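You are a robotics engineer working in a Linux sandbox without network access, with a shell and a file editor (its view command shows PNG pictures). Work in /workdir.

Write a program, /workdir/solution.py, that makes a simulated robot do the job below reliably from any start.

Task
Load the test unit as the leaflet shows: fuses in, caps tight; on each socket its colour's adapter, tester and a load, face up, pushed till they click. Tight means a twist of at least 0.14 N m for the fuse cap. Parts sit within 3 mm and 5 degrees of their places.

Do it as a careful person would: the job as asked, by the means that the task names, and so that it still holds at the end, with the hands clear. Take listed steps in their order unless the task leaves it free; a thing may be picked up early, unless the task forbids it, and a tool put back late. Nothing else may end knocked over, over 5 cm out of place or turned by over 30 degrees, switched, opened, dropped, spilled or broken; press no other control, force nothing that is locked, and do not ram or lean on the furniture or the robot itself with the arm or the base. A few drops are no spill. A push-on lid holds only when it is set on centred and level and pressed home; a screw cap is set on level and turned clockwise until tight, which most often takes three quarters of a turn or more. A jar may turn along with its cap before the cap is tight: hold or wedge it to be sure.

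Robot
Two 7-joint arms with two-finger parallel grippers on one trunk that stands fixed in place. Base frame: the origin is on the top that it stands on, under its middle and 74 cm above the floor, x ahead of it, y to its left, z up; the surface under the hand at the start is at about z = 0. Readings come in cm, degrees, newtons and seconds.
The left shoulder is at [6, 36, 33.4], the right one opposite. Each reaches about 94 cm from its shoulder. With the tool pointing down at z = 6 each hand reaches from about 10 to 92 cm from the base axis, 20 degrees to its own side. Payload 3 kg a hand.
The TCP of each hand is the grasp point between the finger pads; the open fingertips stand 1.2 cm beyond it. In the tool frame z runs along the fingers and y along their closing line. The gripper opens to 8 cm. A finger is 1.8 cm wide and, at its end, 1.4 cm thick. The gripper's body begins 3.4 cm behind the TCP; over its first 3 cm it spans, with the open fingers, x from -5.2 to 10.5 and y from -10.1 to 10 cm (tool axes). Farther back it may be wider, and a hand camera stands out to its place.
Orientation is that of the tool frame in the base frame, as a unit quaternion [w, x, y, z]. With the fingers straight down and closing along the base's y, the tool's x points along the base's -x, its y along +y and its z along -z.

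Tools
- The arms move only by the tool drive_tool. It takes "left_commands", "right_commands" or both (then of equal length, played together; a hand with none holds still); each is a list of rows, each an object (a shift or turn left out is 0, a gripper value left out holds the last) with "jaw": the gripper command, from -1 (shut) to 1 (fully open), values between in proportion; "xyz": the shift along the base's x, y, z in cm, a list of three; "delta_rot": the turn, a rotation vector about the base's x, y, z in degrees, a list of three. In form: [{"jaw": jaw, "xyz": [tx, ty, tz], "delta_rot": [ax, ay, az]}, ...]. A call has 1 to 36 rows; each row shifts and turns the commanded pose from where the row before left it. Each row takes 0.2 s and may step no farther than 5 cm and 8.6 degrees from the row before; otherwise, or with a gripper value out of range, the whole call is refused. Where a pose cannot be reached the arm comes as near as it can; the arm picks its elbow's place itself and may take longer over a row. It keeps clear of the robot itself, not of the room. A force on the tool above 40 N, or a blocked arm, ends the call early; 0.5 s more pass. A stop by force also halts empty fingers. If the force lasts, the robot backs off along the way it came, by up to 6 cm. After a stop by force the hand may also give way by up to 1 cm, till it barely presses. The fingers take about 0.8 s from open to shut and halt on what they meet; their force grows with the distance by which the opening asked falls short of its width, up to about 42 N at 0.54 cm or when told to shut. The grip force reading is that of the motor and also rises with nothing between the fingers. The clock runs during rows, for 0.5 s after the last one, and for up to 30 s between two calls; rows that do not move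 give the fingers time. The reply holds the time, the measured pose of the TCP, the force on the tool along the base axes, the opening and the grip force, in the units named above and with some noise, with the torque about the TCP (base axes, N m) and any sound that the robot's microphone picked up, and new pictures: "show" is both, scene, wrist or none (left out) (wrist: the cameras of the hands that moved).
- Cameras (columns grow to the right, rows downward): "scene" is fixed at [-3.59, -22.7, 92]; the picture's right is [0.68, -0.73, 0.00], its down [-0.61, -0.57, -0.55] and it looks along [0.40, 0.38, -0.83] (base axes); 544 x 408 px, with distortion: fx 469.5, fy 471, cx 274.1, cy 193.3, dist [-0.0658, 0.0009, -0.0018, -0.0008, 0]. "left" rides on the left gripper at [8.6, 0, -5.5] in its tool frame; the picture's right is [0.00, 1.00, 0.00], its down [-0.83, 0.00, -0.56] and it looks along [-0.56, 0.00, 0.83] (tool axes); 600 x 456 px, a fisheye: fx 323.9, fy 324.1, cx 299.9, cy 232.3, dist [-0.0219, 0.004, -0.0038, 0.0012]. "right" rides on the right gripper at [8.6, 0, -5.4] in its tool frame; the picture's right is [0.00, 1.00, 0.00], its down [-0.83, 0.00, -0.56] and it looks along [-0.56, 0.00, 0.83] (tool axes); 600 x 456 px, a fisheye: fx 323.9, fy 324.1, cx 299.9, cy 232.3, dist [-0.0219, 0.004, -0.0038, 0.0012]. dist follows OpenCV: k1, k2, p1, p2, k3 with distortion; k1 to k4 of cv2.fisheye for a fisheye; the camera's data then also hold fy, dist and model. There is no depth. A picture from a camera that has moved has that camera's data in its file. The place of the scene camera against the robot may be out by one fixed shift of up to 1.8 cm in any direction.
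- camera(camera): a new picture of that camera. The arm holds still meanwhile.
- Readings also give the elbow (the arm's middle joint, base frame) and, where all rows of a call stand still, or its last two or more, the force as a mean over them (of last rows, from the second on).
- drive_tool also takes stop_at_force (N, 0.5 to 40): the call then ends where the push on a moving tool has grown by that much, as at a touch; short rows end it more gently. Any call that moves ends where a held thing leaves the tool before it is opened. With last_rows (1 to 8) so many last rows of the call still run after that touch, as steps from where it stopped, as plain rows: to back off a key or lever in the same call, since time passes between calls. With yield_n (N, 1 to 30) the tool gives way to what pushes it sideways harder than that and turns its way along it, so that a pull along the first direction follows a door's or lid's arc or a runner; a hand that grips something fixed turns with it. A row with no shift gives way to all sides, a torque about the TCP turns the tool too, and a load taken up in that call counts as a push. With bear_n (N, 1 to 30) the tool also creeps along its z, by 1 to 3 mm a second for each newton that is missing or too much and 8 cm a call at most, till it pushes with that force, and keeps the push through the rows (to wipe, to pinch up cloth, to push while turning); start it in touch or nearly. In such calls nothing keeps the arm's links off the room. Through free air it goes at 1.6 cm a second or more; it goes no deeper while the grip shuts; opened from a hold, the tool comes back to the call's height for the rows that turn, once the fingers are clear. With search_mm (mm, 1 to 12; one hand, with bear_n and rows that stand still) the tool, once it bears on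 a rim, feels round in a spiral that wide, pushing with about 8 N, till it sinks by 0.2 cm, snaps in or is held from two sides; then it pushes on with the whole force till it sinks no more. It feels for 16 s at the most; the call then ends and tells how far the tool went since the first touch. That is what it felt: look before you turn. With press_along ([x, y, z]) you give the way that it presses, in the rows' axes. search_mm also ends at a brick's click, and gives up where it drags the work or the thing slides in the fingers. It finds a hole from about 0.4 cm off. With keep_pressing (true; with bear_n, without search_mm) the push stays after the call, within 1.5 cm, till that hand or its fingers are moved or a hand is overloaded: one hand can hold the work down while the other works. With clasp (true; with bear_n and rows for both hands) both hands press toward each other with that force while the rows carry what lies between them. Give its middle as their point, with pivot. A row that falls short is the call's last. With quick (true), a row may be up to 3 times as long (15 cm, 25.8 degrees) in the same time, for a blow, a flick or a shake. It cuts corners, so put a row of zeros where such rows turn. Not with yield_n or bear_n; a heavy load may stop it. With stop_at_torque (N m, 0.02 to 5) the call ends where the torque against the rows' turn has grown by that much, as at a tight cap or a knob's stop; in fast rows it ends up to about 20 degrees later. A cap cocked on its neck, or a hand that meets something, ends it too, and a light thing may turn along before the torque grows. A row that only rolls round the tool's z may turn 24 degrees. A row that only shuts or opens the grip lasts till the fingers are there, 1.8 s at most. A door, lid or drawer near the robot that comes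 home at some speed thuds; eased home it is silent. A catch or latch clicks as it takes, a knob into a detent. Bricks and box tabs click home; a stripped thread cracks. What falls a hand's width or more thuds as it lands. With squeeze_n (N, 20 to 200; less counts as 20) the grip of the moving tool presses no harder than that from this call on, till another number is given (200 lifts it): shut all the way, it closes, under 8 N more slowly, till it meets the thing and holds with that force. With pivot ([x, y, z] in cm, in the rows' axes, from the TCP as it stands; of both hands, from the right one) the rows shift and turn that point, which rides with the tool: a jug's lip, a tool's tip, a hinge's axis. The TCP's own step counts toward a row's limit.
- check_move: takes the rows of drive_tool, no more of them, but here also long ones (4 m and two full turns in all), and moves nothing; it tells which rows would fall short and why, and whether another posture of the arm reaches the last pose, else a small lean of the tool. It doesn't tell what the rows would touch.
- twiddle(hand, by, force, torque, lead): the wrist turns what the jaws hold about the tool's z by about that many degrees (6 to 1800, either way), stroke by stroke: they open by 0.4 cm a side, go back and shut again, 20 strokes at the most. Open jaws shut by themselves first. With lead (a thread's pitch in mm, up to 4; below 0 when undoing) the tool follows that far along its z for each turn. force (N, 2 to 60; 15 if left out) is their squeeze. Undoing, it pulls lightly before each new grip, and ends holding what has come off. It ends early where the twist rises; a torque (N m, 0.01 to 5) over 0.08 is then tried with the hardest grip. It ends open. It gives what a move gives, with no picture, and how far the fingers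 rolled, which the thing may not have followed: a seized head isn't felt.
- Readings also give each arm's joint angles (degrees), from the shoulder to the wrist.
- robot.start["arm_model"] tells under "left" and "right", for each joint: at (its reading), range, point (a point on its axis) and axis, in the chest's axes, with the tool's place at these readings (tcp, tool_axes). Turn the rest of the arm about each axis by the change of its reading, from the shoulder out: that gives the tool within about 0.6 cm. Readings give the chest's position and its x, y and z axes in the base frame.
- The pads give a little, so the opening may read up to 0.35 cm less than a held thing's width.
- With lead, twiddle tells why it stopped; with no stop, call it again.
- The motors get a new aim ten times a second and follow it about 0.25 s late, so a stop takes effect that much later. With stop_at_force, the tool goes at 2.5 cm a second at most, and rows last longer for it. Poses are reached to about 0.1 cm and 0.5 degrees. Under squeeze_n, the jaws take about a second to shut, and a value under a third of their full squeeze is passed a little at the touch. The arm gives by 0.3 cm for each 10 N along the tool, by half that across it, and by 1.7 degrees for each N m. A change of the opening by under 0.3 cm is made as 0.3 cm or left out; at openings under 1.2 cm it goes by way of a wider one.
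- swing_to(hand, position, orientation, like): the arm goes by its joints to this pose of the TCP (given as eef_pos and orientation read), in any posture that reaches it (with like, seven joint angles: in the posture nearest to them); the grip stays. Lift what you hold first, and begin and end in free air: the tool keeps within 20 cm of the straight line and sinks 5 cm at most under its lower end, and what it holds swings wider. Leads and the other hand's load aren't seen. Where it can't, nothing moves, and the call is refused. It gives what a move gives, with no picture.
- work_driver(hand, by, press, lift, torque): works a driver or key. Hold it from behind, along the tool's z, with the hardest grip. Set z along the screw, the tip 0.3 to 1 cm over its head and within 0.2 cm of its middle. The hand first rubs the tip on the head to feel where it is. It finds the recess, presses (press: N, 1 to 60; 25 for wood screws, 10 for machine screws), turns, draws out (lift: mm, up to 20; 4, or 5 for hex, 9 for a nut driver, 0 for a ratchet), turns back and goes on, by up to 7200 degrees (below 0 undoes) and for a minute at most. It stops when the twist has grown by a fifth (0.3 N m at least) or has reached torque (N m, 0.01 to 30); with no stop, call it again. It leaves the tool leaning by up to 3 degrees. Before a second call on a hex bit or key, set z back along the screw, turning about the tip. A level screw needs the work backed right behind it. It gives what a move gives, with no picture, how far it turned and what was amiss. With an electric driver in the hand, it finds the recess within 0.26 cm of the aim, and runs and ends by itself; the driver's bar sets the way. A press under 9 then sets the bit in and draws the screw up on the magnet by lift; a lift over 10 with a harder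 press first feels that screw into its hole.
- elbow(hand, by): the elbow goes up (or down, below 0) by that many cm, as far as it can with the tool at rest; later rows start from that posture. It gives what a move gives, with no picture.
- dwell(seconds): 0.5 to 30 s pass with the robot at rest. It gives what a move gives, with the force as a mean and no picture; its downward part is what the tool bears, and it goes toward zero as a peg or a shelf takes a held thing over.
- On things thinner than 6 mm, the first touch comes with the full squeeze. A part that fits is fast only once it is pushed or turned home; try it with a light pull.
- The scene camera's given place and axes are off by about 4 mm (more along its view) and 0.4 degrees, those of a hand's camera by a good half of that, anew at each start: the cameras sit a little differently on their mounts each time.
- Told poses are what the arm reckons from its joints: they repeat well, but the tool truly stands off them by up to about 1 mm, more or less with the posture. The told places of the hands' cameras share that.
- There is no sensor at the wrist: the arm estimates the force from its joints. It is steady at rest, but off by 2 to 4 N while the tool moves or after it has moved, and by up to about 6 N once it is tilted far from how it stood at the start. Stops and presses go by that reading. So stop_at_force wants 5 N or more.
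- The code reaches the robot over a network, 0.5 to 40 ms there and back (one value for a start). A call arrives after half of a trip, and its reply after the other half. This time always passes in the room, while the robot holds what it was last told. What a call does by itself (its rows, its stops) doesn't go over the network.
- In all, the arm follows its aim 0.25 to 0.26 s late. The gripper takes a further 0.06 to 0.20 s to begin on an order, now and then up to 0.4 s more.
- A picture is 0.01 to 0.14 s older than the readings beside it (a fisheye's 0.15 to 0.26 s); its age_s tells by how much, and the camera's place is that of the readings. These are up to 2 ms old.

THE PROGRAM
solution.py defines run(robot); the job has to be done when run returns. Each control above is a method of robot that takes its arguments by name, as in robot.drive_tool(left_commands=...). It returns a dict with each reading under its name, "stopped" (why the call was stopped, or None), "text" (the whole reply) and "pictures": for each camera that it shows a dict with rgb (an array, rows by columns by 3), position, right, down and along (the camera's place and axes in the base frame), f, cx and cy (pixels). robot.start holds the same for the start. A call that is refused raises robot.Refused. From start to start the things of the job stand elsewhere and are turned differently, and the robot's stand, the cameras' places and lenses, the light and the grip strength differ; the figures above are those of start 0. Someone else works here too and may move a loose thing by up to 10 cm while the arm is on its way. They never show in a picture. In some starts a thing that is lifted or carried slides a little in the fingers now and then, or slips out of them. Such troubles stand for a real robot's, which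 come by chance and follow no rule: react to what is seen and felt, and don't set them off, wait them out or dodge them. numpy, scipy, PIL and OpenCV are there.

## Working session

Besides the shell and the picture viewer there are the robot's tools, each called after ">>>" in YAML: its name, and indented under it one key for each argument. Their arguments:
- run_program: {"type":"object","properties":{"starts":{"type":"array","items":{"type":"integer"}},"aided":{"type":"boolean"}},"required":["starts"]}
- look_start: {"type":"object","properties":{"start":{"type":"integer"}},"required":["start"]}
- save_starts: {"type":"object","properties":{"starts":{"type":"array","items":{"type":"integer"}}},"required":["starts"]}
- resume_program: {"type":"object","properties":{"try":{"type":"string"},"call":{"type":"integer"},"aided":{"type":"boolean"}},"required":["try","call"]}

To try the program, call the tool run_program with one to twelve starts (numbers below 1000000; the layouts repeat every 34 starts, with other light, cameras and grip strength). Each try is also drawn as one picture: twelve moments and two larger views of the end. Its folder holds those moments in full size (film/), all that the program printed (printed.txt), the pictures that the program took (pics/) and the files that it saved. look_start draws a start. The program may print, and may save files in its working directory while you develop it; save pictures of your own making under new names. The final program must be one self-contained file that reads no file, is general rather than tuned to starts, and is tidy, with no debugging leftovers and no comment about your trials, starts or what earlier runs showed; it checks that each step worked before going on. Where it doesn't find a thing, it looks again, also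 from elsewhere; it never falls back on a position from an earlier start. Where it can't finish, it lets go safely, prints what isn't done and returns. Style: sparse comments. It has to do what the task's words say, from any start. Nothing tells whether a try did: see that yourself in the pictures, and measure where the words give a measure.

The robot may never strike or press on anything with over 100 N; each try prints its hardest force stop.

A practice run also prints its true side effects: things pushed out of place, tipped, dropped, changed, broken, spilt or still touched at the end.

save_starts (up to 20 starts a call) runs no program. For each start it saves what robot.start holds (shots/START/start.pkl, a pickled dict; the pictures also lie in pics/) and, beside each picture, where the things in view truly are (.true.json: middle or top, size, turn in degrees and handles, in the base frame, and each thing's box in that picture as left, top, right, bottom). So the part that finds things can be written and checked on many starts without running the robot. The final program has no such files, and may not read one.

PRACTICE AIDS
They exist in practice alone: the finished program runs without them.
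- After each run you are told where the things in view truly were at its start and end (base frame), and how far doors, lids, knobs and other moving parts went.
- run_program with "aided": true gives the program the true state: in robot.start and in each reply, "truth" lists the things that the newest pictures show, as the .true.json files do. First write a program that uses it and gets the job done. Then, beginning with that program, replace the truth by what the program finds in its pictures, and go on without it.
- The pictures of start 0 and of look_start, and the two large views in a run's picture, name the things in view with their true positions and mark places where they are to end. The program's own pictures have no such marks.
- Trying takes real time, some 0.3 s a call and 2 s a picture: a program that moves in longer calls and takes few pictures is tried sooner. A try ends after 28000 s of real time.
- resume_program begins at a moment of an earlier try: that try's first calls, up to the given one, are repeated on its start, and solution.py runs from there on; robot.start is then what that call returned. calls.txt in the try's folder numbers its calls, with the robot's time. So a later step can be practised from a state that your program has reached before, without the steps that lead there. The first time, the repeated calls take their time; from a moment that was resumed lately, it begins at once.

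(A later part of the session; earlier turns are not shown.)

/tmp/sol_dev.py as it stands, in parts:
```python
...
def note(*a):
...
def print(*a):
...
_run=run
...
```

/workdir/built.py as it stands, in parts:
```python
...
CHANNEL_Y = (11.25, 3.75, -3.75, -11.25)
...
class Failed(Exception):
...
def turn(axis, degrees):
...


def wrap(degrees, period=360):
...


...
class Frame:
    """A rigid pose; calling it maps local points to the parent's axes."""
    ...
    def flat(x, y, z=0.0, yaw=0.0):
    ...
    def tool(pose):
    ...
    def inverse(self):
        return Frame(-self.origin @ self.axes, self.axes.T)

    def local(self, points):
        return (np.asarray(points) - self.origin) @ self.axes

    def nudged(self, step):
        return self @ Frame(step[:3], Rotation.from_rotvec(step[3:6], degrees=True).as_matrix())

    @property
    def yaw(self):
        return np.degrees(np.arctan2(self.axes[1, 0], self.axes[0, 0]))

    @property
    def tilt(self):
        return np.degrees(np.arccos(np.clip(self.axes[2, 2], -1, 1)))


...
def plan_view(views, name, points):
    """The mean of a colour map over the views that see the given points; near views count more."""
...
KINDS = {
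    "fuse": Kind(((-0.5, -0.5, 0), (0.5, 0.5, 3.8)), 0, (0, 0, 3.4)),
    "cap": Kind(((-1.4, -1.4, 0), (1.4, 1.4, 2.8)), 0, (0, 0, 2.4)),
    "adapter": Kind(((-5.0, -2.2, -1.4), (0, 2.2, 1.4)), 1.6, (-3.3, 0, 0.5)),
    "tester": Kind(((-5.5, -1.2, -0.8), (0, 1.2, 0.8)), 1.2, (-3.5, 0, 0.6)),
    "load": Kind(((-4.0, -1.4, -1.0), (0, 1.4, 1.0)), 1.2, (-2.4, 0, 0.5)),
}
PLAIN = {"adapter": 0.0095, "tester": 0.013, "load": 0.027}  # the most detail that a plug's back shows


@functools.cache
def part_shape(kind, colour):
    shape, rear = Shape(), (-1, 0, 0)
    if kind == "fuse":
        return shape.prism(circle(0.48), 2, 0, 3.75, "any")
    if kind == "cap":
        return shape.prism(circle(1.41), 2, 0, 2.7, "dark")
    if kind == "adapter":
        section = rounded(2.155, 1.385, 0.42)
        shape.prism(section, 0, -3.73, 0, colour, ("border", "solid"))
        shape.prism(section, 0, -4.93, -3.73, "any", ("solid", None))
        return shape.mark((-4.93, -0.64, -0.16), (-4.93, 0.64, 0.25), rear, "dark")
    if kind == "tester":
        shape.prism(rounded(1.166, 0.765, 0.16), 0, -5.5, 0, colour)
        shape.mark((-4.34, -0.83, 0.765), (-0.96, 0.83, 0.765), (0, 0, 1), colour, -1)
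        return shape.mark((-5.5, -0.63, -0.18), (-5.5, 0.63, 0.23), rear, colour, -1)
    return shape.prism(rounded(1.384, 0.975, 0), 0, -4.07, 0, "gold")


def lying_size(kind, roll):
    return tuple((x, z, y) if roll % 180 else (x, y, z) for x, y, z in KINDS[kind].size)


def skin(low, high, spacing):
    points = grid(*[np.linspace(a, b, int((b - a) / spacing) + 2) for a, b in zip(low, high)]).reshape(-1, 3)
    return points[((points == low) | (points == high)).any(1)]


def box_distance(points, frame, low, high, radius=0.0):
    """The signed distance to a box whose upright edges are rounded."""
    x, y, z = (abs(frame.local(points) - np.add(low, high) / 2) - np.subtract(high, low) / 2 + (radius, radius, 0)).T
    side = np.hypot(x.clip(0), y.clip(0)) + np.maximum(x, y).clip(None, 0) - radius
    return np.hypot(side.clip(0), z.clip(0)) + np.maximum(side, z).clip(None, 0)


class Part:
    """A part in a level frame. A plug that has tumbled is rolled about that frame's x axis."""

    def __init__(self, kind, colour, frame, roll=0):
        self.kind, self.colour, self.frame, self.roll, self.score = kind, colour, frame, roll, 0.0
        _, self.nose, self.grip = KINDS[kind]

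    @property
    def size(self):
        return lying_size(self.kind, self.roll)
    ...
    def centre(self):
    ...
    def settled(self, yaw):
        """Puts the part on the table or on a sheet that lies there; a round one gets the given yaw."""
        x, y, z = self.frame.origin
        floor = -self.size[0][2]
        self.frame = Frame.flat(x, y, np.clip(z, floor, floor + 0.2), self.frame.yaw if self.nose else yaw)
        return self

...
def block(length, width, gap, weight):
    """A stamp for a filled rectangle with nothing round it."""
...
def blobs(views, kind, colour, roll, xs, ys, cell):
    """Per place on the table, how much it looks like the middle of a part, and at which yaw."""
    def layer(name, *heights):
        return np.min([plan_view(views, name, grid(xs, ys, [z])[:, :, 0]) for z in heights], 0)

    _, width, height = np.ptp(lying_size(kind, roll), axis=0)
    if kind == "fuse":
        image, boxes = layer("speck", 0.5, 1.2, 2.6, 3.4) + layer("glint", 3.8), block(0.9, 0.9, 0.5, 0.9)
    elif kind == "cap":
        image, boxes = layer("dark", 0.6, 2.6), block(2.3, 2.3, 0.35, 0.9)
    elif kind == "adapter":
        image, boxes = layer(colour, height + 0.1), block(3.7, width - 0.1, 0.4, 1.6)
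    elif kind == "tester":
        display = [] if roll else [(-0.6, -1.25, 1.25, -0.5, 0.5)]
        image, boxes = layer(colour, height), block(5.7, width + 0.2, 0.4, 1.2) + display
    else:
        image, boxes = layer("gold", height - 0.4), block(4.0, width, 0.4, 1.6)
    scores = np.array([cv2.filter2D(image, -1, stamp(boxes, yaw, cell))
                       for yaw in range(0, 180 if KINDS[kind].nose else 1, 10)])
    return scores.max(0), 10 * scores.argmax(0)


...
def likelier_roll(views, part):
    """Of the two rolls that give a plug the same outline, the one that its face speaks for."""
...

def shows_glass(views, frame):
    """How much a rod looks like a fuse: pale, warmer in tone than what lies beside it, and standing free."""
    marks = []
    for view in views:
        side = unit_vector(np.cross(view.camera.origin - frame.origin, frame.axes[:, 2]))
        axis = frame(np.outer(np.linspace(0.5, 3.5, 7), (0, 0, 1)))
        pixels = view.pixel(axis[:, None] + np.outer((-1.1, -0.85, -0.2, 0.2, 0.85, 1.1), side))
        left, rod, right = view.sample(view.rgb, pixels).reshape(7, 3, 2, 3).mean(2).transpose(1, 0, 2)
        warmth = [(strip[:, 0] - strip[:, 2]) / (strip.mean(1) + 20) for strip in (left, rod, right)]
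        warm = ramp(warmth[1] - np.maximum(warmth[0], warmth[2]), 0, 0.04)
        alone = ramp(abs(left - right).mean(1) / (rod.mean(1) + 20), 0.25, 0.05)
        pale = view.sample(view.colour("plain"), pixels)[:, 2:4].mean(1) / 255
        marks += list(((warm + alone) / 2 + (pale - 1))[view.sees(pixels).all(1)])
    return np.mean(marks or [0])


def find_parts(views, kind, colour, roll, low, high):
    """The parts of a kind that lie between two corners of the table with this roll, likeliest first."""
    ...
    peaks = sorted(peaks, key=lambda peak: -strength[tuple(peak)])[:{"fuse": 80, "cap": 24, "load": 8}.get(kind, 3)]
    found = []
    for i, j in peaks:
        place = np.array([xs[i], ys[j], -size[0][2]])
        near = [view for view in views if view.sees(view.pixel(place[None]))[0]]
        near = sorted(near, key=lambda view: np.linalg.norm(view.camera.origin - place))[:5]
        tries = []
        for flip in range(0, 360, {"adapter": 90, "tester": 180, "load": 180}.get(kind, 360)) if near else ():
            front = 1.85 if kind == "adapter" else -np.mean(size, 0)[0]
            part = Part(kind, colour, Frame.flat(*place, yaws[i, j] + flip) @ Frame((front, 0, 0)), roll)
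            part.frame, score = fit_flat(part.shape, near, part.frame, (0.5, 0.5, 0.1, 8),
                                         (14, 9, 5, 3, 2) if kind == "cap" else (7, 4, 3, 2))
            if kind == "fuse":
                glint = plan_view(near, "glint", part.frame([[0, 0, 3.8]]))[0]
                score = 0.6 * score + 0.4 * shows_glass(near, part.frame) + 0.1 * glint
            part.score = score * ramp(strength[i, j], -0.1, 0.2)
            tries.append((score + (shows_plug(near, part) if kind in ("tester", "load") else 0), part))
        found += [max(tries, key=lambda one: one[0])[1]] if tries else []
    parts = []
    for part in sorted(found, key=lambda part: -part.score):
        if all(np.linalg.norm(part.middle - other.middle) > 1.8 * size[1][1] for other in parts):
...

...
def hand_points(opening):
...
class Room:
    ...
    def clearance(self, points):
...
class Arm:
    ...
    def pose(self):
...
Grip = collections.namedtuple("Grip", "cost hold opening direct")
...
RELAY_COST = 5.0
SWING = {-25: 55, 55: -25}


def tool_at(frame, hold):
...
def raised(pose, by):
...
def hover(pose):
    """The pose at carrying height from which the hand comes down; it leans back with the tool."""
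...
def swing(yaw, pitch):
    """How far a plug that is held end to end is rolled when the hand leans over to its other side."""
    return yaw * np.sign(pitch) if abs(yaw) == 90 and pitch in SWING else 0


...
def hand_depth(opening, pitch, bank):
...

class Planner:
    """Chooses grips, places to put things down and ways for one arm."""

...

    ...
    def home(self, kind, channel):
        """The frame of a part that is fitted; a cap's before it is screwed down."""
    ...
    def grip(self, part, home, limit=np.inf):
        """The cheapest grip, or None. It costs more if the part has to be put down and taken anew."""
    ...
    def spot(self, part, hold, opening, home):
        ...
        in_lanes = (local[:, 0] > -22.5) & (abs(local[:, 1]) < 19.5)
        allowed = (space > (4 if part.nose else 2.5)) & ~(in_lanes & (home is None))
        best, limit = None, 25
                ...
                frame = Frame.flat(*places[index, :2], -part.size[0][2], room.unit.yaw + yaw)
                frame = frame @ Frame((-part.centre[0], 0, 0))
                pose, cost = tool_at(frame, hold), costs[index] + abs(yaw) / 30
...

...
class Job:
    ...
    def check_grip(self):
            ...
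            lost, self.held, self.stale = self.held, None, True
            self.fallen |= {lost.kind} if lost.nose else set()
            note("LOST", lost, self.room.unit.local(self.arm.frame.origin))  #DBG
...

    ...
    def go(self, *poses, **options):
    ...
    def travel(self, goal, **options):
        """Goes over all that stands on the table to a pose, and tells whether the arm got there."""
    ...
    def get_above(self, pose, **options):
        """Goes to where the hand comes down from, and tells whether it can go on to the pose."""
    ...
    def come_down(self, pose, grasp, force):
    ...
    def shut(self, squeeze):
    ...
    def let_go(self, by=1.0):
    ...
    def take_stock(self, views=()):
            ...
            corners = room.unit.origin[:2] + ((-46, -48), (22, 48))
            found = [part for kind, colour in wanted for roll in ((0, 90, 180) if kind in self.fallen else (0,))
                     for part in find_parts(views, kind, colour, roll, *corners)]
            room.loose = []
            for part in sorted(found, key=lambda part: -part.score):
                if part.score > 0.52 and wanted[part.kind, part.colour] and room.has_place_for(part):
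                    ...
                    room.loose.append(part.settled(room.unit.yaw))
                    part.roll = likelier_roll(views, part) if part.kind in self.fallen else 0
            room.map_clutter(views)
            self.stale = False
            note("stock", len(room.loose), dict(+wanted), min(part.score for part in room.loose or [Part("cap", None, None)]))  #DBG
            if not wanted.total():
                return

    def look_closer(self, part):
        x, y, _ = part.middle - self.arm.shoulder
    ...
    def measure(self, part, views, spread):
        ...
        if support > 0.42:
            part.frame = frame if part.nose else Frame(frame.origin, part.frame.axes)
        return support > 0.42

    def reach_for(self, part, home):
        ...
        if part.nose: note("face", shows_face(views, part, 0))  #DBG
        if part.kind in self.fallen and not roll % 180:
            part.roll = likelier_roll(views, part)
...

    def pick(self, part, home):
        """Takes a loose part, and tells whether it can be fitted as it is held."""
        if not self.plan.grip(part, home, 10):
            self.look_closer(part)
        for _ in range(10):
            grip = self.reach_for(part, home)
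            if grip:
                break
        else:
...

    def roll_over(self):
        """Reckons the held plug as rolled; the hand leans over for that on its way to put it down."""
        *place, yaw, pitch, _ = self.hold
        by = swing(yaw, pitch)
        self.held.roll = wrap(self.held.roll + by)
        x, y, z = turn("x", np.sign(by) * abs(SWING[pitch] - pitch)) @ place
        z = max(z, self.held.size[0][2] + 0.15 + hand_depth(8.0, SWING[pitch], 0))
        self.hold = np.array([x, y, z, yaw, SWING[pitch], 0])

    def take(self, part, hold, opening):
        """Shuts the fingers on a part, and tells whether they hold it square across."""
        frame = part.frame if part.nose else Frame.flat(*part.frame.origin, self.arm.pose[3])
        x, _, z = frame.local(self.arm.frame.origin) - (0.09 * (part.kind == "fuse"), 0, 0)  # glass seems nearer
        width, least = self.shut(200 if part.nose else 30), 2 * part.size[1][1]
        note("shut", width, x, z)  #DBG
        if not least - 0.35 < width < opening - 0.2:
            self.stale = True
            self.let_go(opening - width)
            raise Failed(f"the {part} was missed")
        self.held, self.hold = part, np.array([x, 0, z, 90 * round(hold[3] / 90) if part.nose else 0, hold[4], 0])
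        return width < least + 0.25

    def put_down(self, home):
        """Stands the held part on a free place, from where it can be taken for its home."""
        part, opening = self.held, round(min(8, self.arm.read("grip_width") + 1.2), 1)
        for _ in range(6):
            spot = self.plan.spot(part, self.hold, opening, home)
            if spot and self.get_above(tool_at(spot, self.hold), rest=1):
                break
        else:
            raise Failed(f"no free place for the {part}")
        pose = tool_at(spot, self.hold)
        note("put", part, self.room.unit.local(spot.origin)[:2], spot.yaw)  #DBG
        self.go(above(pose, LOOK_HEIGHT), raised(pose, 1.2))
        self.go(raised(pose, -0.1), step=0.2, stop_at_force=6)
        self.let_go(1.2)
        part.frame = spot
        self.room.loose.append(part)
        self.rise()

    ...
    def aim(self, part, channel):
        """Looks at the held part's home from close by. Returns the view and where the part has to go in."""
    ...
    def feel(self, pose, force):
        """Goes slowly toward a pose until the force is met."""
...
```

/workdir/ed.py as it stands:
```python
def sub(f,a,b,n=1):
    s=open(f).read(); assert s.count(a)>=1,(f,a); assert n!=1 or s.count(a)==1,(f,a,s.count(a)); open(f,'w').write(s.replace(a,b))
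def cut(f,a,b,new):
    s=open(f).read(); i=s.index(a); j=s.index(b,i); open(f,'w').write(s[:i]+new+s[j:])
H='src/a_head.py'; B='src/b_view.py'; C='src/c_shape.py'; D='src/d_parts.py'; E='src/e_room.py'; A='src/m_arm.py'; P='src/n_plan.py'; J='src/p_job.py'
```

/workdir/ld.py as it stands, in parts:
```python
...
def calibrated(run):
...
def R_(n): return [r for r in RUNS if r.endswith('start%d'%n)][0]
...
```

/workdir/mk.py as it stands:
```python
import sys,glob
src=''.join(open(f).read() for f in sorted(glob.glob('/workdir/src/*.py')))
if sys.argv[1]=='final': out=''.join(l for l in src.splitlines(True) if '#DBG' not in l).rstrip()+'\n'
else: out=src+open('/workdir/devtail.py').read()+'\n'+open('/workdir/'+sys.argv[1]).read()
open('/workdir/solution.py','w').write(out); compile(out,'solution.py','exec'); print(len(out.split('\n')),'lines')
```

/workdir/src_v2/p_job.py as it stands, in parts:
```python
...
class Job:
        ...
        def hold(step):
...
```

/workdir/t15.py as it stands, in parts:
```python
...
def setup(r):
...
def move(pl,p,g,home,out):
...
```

View /workdir/v/a.png

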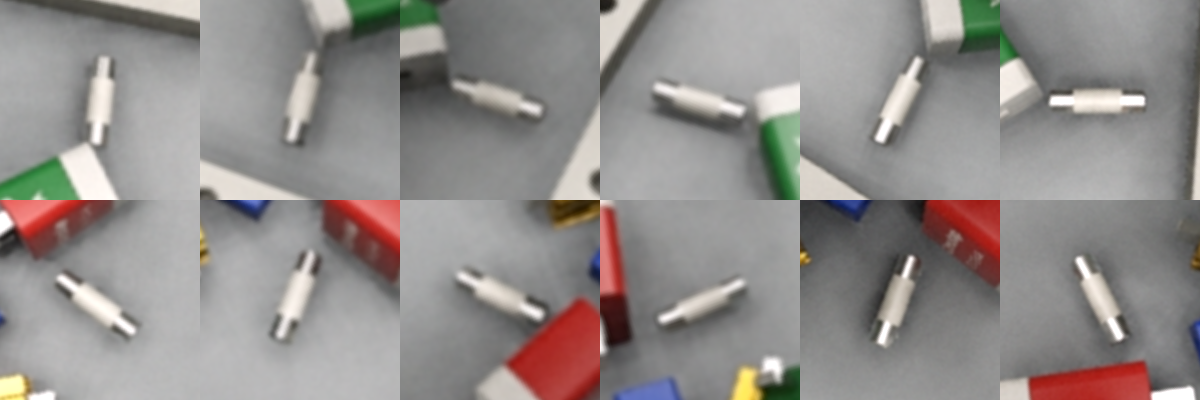

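```bash
cd /workdir && cat > p3.py <<'E'
from ed import *
sub(D,'''    """A part in a level frame. A plug that has tumbled is rolled about that frame's x axis."""''','''    """A part in a level frame. One that has tumbled is rolled about that frame's x axis."""''')
sub(D,'''    @property
    def size(self):''','''    @property
    def upright(self):
        """Whether it stands on its round end, so that its yaw doesn't matter."""
        return not (self.nose or self.roll)

    @property
    def size(self):''')
sub(D,'''a round one gets the given yaw."""''','''an upright one gets the given yaw."""''')
sub(D,'self.frame.yaw if self.nose else yaw)','yaw if self.upright else self.frame.yaw)')
sub(D,'''    if kind == "fuse":
        image, boxes = layer("speck", 0.5, 1.2''','''    if kind == "fuse" and roll:
        image, boxes = layer("speck", 0.6), block(0.9, 3.8, 0.5, 0.9)
    elif kind == "fuse":
        image, boxes = layer("speck", 0.5, 1.2''')
sub(D,'range(0, 180 if KINDS[kind].nose else 1, 10)','range(0, 180 if KINDS[kind].nose or roll else 1, 10)')
sub(D,'''            front = 1.85 if kind == "adapter" else -np.mean(size, 0)[0]
            part = Part(kind, colour, Frame.flat(*place, yaws[i, j] + flip) @ Frame((front, 0, 0)), roll)
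''','''            middle = (-1.85, 0, 0) if kind == "adapter" else np.mean(size, 0) * (1, 1, 0)
            part = Part(kind, colour, Frame.flat(*place, yaws[i, j] + flip) @ Frame(middle).inverse(), roll)
''')
sub(D,'''                glint = plan_view(near, "glint", part.frame([[0, 0, 3.8]]))[0]
                score = 0.6 * score + 0.4 * shows_glass(near, part.frame) + 0.1 * glint
''','''                rod = part.frame @ Frame(axes=turn("x", roll))
                score = 0.6 * score + 0.4 * shows_rod(near, rod) + 0.1 * plan_view(near, "glint", rod([[0, 0, 3.8]]))[0]
''')
sub(D,'def shows_glass(','def shows_rod(')
sub(D,'PLAIN = {','ROLLS = {"fuse": (0, -90), "cap": (0,), "adapter": (0, 90, 180), "tester": (0, 90, 180), "load": (0, 90, 180)}\nPLAIN = {')
cut(P,'@functools.cache\ndef grip_options','class Planner','''@functools.cache
def grip_options(kind, roll):
    """The ways to take a part from the table, simplest first. Plugs may be taken askew or end to end."""
    (low, high), (_, nose, (x, _, z)) = lying_size(kind, roll), KINDS[kind]
    middle, length, floor = (low[0] + nose) / 2, nose - low[0], low[2] + 0.2
    stances = [(lift, 0, gap, 0) for lift in (0, 0.5, 1.0) for gap in (0.75, 0.4)]
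    stances += [(-1.2, 0, 0.6, 0)] if kind == "fuse" else [(0, bank, 0.7, 0) for bank in (-15, 15)]
    if nose:
        turns = [(x + shift, 0, yaw, high[1] + abs(wrap(yaw, 180)) / 45, 0.7 * abs(shift) + abs(wrap(yaw, 180)) / 20)
                 for yaw in (0, -20, 20, 160, 180, 200) for shift in (0, -0.8, 0.7, 1.4)]
        turns += [(middle, 0, yaw + skew, length / 2 + abs(skew) / 50, 1.5 + abs(skew) / 15)
                  for yaw in (-90, 90) for skew in (0, -15, 15)]
        stances += [(lift, 0, *fingers) for lift in (0, 0.5) for fingers in ((0.5, 0.3), (0.5, -0.3), (0.2, 0))]
    elif roll:
        turns = [(0, y, yaw, high[0], abs(y - 3.4) / 2) for yaw in (-90, 90) for y in (0, 0.6, 1.9, 3.4, 4.0)]
        z, floor = 0, low[2] + 0.08
    else:
        turns = [(*shift * turn("z", yaw)[:2, 0], yaw, high[1], abs(yaw) / 300 + 2 * abs(shift))
                 for yaw in range(-180, 180, 15) for shift in (0, -0.5, 0.5)]
    options = []
    for (x, y, yaw, half, cost), pitch, (lift, bank, gap, side) in itertools.product(
            turns, (0, 8, 15, 25, 35, 45, 55, 60, 65, -25 if roll else -15), stances):
        opening = min(8, round(2 * (half + gap), 1))
        height = max(z + lift, floor + hand_depth(opening, pitch, bank))
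        if height < high[2] + 0.65:
            cost += abs(pitch) / (40 if pitch > 0 else 15) + abs(bank) / 10 + 1.5 * abs(lift) + abs(side)
            direct = not bank and lift >= 0 and not (nose and yaw)
            if roll:
                direct = abs(wrap(roll + swing(yaw, pitch))) < abs(roll) and not (bank or side) and (nose or y > 3)
                cost *= 0.5 if direct else 1
            options.append(Grip(cost, np.array([x, y + side, height, yaw, pitch, bank], float), opening, bool(direct)))
    return sorted(options, key=lambda grip: grip.cost)


''')
sub(P,'SWING = {-25: 55, 55: -25}\n','')
sub(P,'''    """How far a plug that is held end to end is rolled when the hand leans over to its other side."""
    return yaw * np.sign(pitch) if abs(yaw) == 90 and pitch in SWING else 0''','''    """How far a part that is held so is rolled when the hand leans over to its other side."""
    return yaw * np.sign(pitch) if abs(yaw) == 90 and pitch in (-25, 55) else 0''')
sub(P,'frame = frame @ Frame((-part.centre[0], 0, 0))','frame = frame @ Frame(part.centre * (-1, -1, 0))')
sub(P,'space > (4 if part.nose else 2.5)','space > (2.5 if part.upright else 4)')
sub(J,'self.fallen |= {lost.kind} if lost.nose else set()','self.fallen.add(lost.kind)')
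sub(J,'((0, 90, 180) if kind in self.fallen else (0,))','(ROLLS[kind] if kind in self.fallen else (0,))')
sub(J,'''                    part.roll = likelier_roll(views, part) if part.kind in self.fallen else 0
''','''                    if part.nose and part.kind in self.fallen:
                        part.roll = likelier_roll(views, part)
''')
sub(J,'''            if not wanted.total():
                return
''','''            if not wanted.total():
                return
        self.fallen |= {kind for kind, _ in +wanted}
''')
sub(J,'part.frame = frame if part.nose else Frame(frame.origin, part.frame.axes)','part.frame = Frame(frame.origin, part.frame.axes) if part.upright else frame')
sub(J,'if part.kind in self.fallen and not roll % 180:','if part.nose and part.kind in self.fallen and not roll % 180:')
sub(J,'''        if not self.plan.grip(part, home, 10):
            self.look_closer(part)
''','''        if not self.plan.grip(part, home, 10):
            self.look_closer(part)
            x, y, _ = self.room.unit.local(part.middle)
            if part.kind == "fuse" and part.upright and x > -0.5 and abs(y) < 11 and not self.plan.grip(part, home, 18):
                self.rake(x, y)
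''')
cut(J,'    def roll_over(self','    def put_down','''    def roll_over(self):
        """Reckons the held part as rolled; the hand leans over for that on its way to put it down."""
        part, (*place, yaw, pitch, _) = self.held, self.hold
        by, lean = swing(yaw, pitch), 80 if part.nose else 90  # a plug drops the rest of the way
        part.roll, pitch = wrap(part.roll + by), pitch - lean * np.sign(pitch)
        x, y, z = turn("x", lean * np.sign(by)) @ place
        self.hold = np.array([x, y, max(z, part.size[0][2] + 0.15 + hand_depth(8.0, pitch, 0)), yaw, pitch, 0])

    def rake(self, x, y):
        """Draws a fuse out from between two sockets by its top, with a finger in the gap on each side of one."""
        middle = min(CHANNEL_Y, key=lambda middle: abs(middle - y))
        top, out = (tool_at(self.room.unit, (min(x, 0.7) - by, middle, 5.0, 0, 0, 0)) for by in (0, 3))
        if self.get_above(top, opening=6.1):
            self.come_down(raised(top, 2), top, 9)
            self.come_down(raised(top, 0.3), top, 7)
            self.feel(raised(top, -0.2), 5)
            self.go(raised(out, self.arm.pose[2] - top[2]), step=0.4)
        self.stale = True
        self.fallen.add("fuse")
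        raise Failed("the fuse had to be drawn out from between the sockets")

    def take(self, part, hold, opening):
        """Shuts the fingers on a part, and tells whether they hold it square across."""
        frame = Frame.flat(*part.frame.origin, self.arm.pose[3]) if part.upright else part.frame
        x, y, z = frame.local(self.arm.frame.origin)
        x -= 0.09 * (part.kind == "fuse" and part.upright)  # it looks nearer than it is
        yaw = 0 if part.upright else 90 * round(hold[3] / 90)
        width, least = self.shut(200 if part.nose else 30), np.ptp(part.size, axis=0).min(where=(1, 1, 0), initial=8)
        note("shut", width, x, z)  #DBG
        if not least - 0.35 < width < opening - 0.2:
            self.stale = True
            self.fallen.add(part.kind)
            self.let_go(opening - width)
            raise Failed(f"the {part} was missed")
        self.held, self.hold = part, np.array([x, y * (abs(yaw) == 90), z, yaw, hold[4], 0])
        return width < least + 0.25

''')
sub(J,'np.ptp(part.size, axis=0).min(where=(1, 1, 0), initial=8)','2 * part.size[1][1 if part.nose else 0]')
E
python3 p3.py && cat > t51.py <<'E'
from t15 import *
if sys.argv[1]=='lying':
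    u,m,V,C,T=pickle.load(open('det/040_start3.pkl','rb')); corners=u.origin[:2]+((-46,-48),(22,48)); t0=time.time()
    for r in (0,-90):
        for p in find_parts(V,'fuse',None,r,*corners)[:6]: print(r,'%.2f'%p.score,p.middle,'%.0f'%p.frame.yaw)
    print(time.time()-t0)
    arm,room=setup(R_(0)); pl=Planner(arm,room); room.loose=[p for p in room.loose if p.kind=='cap']
    for kind,rolls in ROLLS.items():
        for roll in rolls[1:]:
            out=[]
            for yaw in range(0,360,45):
                p=Part(kind,'red' if kind in('adapter','tester') else None,room.unit@Frame.flat(-18,-10,0,yaw),roll).settled(0); room.loose.append(p)
                g=pl.grip(p,pl.home(kind,1)); room.loose.pop(); out.append('%.1f%s%d/%d'%(g.cost,'*' if g.direct else ' ',g.hold[3],g.hold[4]))
            print(kind,roll,*out)
else:
    for n in sys.argv[1:]:
        V,T,u,m,sup=calibrated(R_(int(n))); corners=u.origin[:2]+((-46,-48),(22,48))
        print(n,*['%.2f(%.0f,%.0f)'%(p.score,*u.local(p.middle)[:2]) for p in find_parts(V,'fuse',None,-90,*corners)[:4]],flush=True)
E
python3 t51.py lying > a.txt & python3 t51.py 26 2 4 9 17 > b.txt; wait; cat a.txt b.txt
```

```text
0 0.83 [20.22 45.75  1.88] -1
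0 0.79 [40.15 54.72  1.92] -0
0 0.46 [ 37.59 -12.71   2.04] 1
0 0.43 [13.81 58.67  1.84] 1
0 0.43 [14.47 56.99  1.89] 0
0 0.43 [ 21.56 -24.21   1.9 ] 1
-90 0.74 [32.77  1.43  0.45] 132
-90 0.67 [28.13 27.37  0.45] 99
-90 0.63 [ 54.45 -26.     0.56] 1
-90 0.54 [40.43 54.31  0.43] 6
-90 0.47 [ 66.93 -25.37   0.49] 5
-90 0.42 [ 21.59 -24.38   0.57] 3
5.255604982376099
fuse -90 5.8 -90/0 5.9 -90/8 5.8 90/0 5.7 -90/0 1.4*90/55 1.5*-90/-25 1.9*-90/-25 1.9*-90/-25
adapter 90 2.2*-90/55 2.2*-90/55 2.4*90/-25 2.4*-90/55 5.7 180/0 5.8 180/0 5.7 0/0 5.7 180/0
adapter 180 2.2*-90/55 2.2*-90/55 2.4*90/-25 2.4*90/-25 2.2*90/55 2.3*90/55 2.4*-90/-25 2.6*-90/-25
tester 90 2.3*-90/55 2.3*-90/55 2.4*90/-25 2.5*90/-25 5.7 180/0 5.8 180/0 5.8 0/0 5.9 0/8
tester 180 2.3*-90/55 2.3*-90/55 2.4*90/-25 2.5*90/-25 2.3*90/55 2.4*90/55 2.5*-90/-25 2.8*-90/-25
load 90 2.1*-90/55 2.1*-90/55 2.3*90/-25 2.4*90/-25 5.7 0/0 5.8 180/0 5.7 0/0 5.7 180/0
load 180 2.1*-90/55 2.1*-90/55 2.3*90/-25 2.4*90/-25 2.1*90/55 2.2*90/55 2.3*-90/-25 2.6*-90/-25
26 0.61(9,-47) 0.53(-46,47) 0.50(-10,27) 0.50(-8,8)
2 0.55(-4,-8) 0.55(9,-48) 0.52(-24,-44) 0.46(-3,9)
4 0.59(-25,-35) 0.45(-24,-44) 0.43(-10,7) 0.42(-2,-37)
9 0.62(16,47) 0.55(22,-39) 0.50(-22,-37) 0.48(-43,48)
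17 0.61(9,-45) 0.50(-24,-44) 0.49(16,47) 0.47(-43,48)
```

```bash
cd /workdir && python3 - <<'E'
from ed import *
sub(J,'''            room.loose = []
            for part in sorted(found''','''            for part in found:  # far off, many a strip looks like a lying fuse
                part.score -= 0.003 * np.linalg.norm(part.middle - room.unit.origin) * (part.roll and not part.nose)
            room.loose = []
            for part in sorted(found''')
sub(J,'''            note("stock", len(room.loose), dict(+wanted),''','''            note("stock", len(room.loose), dict(+wanted), [f"{p} {p.roll} {p.score:.2f}" for p in room.loose if p.roll] or "",''')
E
cat > e7.py <<'E'
def main(robot):
    rng=np.random.default_rng(int(abs(robot.start['left_eef_pos'][0])*100+abs(robot.start['right_eef_pos'][1])*1000)); count=collections.Counter(); aim=Job.aim
    due={('adapter',int(rng.integers(2,5))),('tester',int(rng.integers(2,5))),('load',int(rng.integers(2,5)))}
    if rng.random()<.4: due.add(('fuse',3))
    def dropping(job,part,channel):
        count[part.kind]+=1
        if (part.kind,count[part.kind]) not in due: return aim(job,part,channel)
        spot=job.plan.spot(part,job.hold,6,job.plan.home(part.kind,1)); pose=hover(tool_at(spot,job.hold)); job.travel(pose)
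        tilt=pose.copy(); tilt[2]=9.5; tilt[4]=rng.choice([0,20]); tilt[5]=rng.choice([-40,40])
        if part.nose and rng.random()<.6: tilt[2]=12.5; tilt[5]*=1.4
        if not job.room.clearance(Frame.tool(tilt)(hand_points(8.))).min()>1: tilt=pose
        job.arm.move(tilt,rest=1); job.let_go(4); job.arm.move(pose,rest=2)
        job.fallen.add(part.kind); job.stale=True
        raise Failed('TEST DROP '+str(part))
    Job.aim=dropping
    _run(robot)
E
python3 mk.py e7.py; awk 'length>120 && !/#DBG/' src/*.py
```

```text
1621 lines
        clear = ndimage.map_coordinates(self.fixed, self.cells(middle), order=1, mode="nearest")[0] > -1.5 * (not part.nose)
        return clear and all(other.distance(middle * (1, 1, 0) + (0, 0, other.middle[2]))[0] > 0.3 for other in self.parts)
        """Brings the open fingers just over a loose part and looks at it. Returns the grip, if the part lies as thought."""
            seen, support = fit_flat(below.shape, [view], part.frame @ port.inverse(), (0.15, 0.1, 0.04, 1), (8, 4, 3, 2))
```

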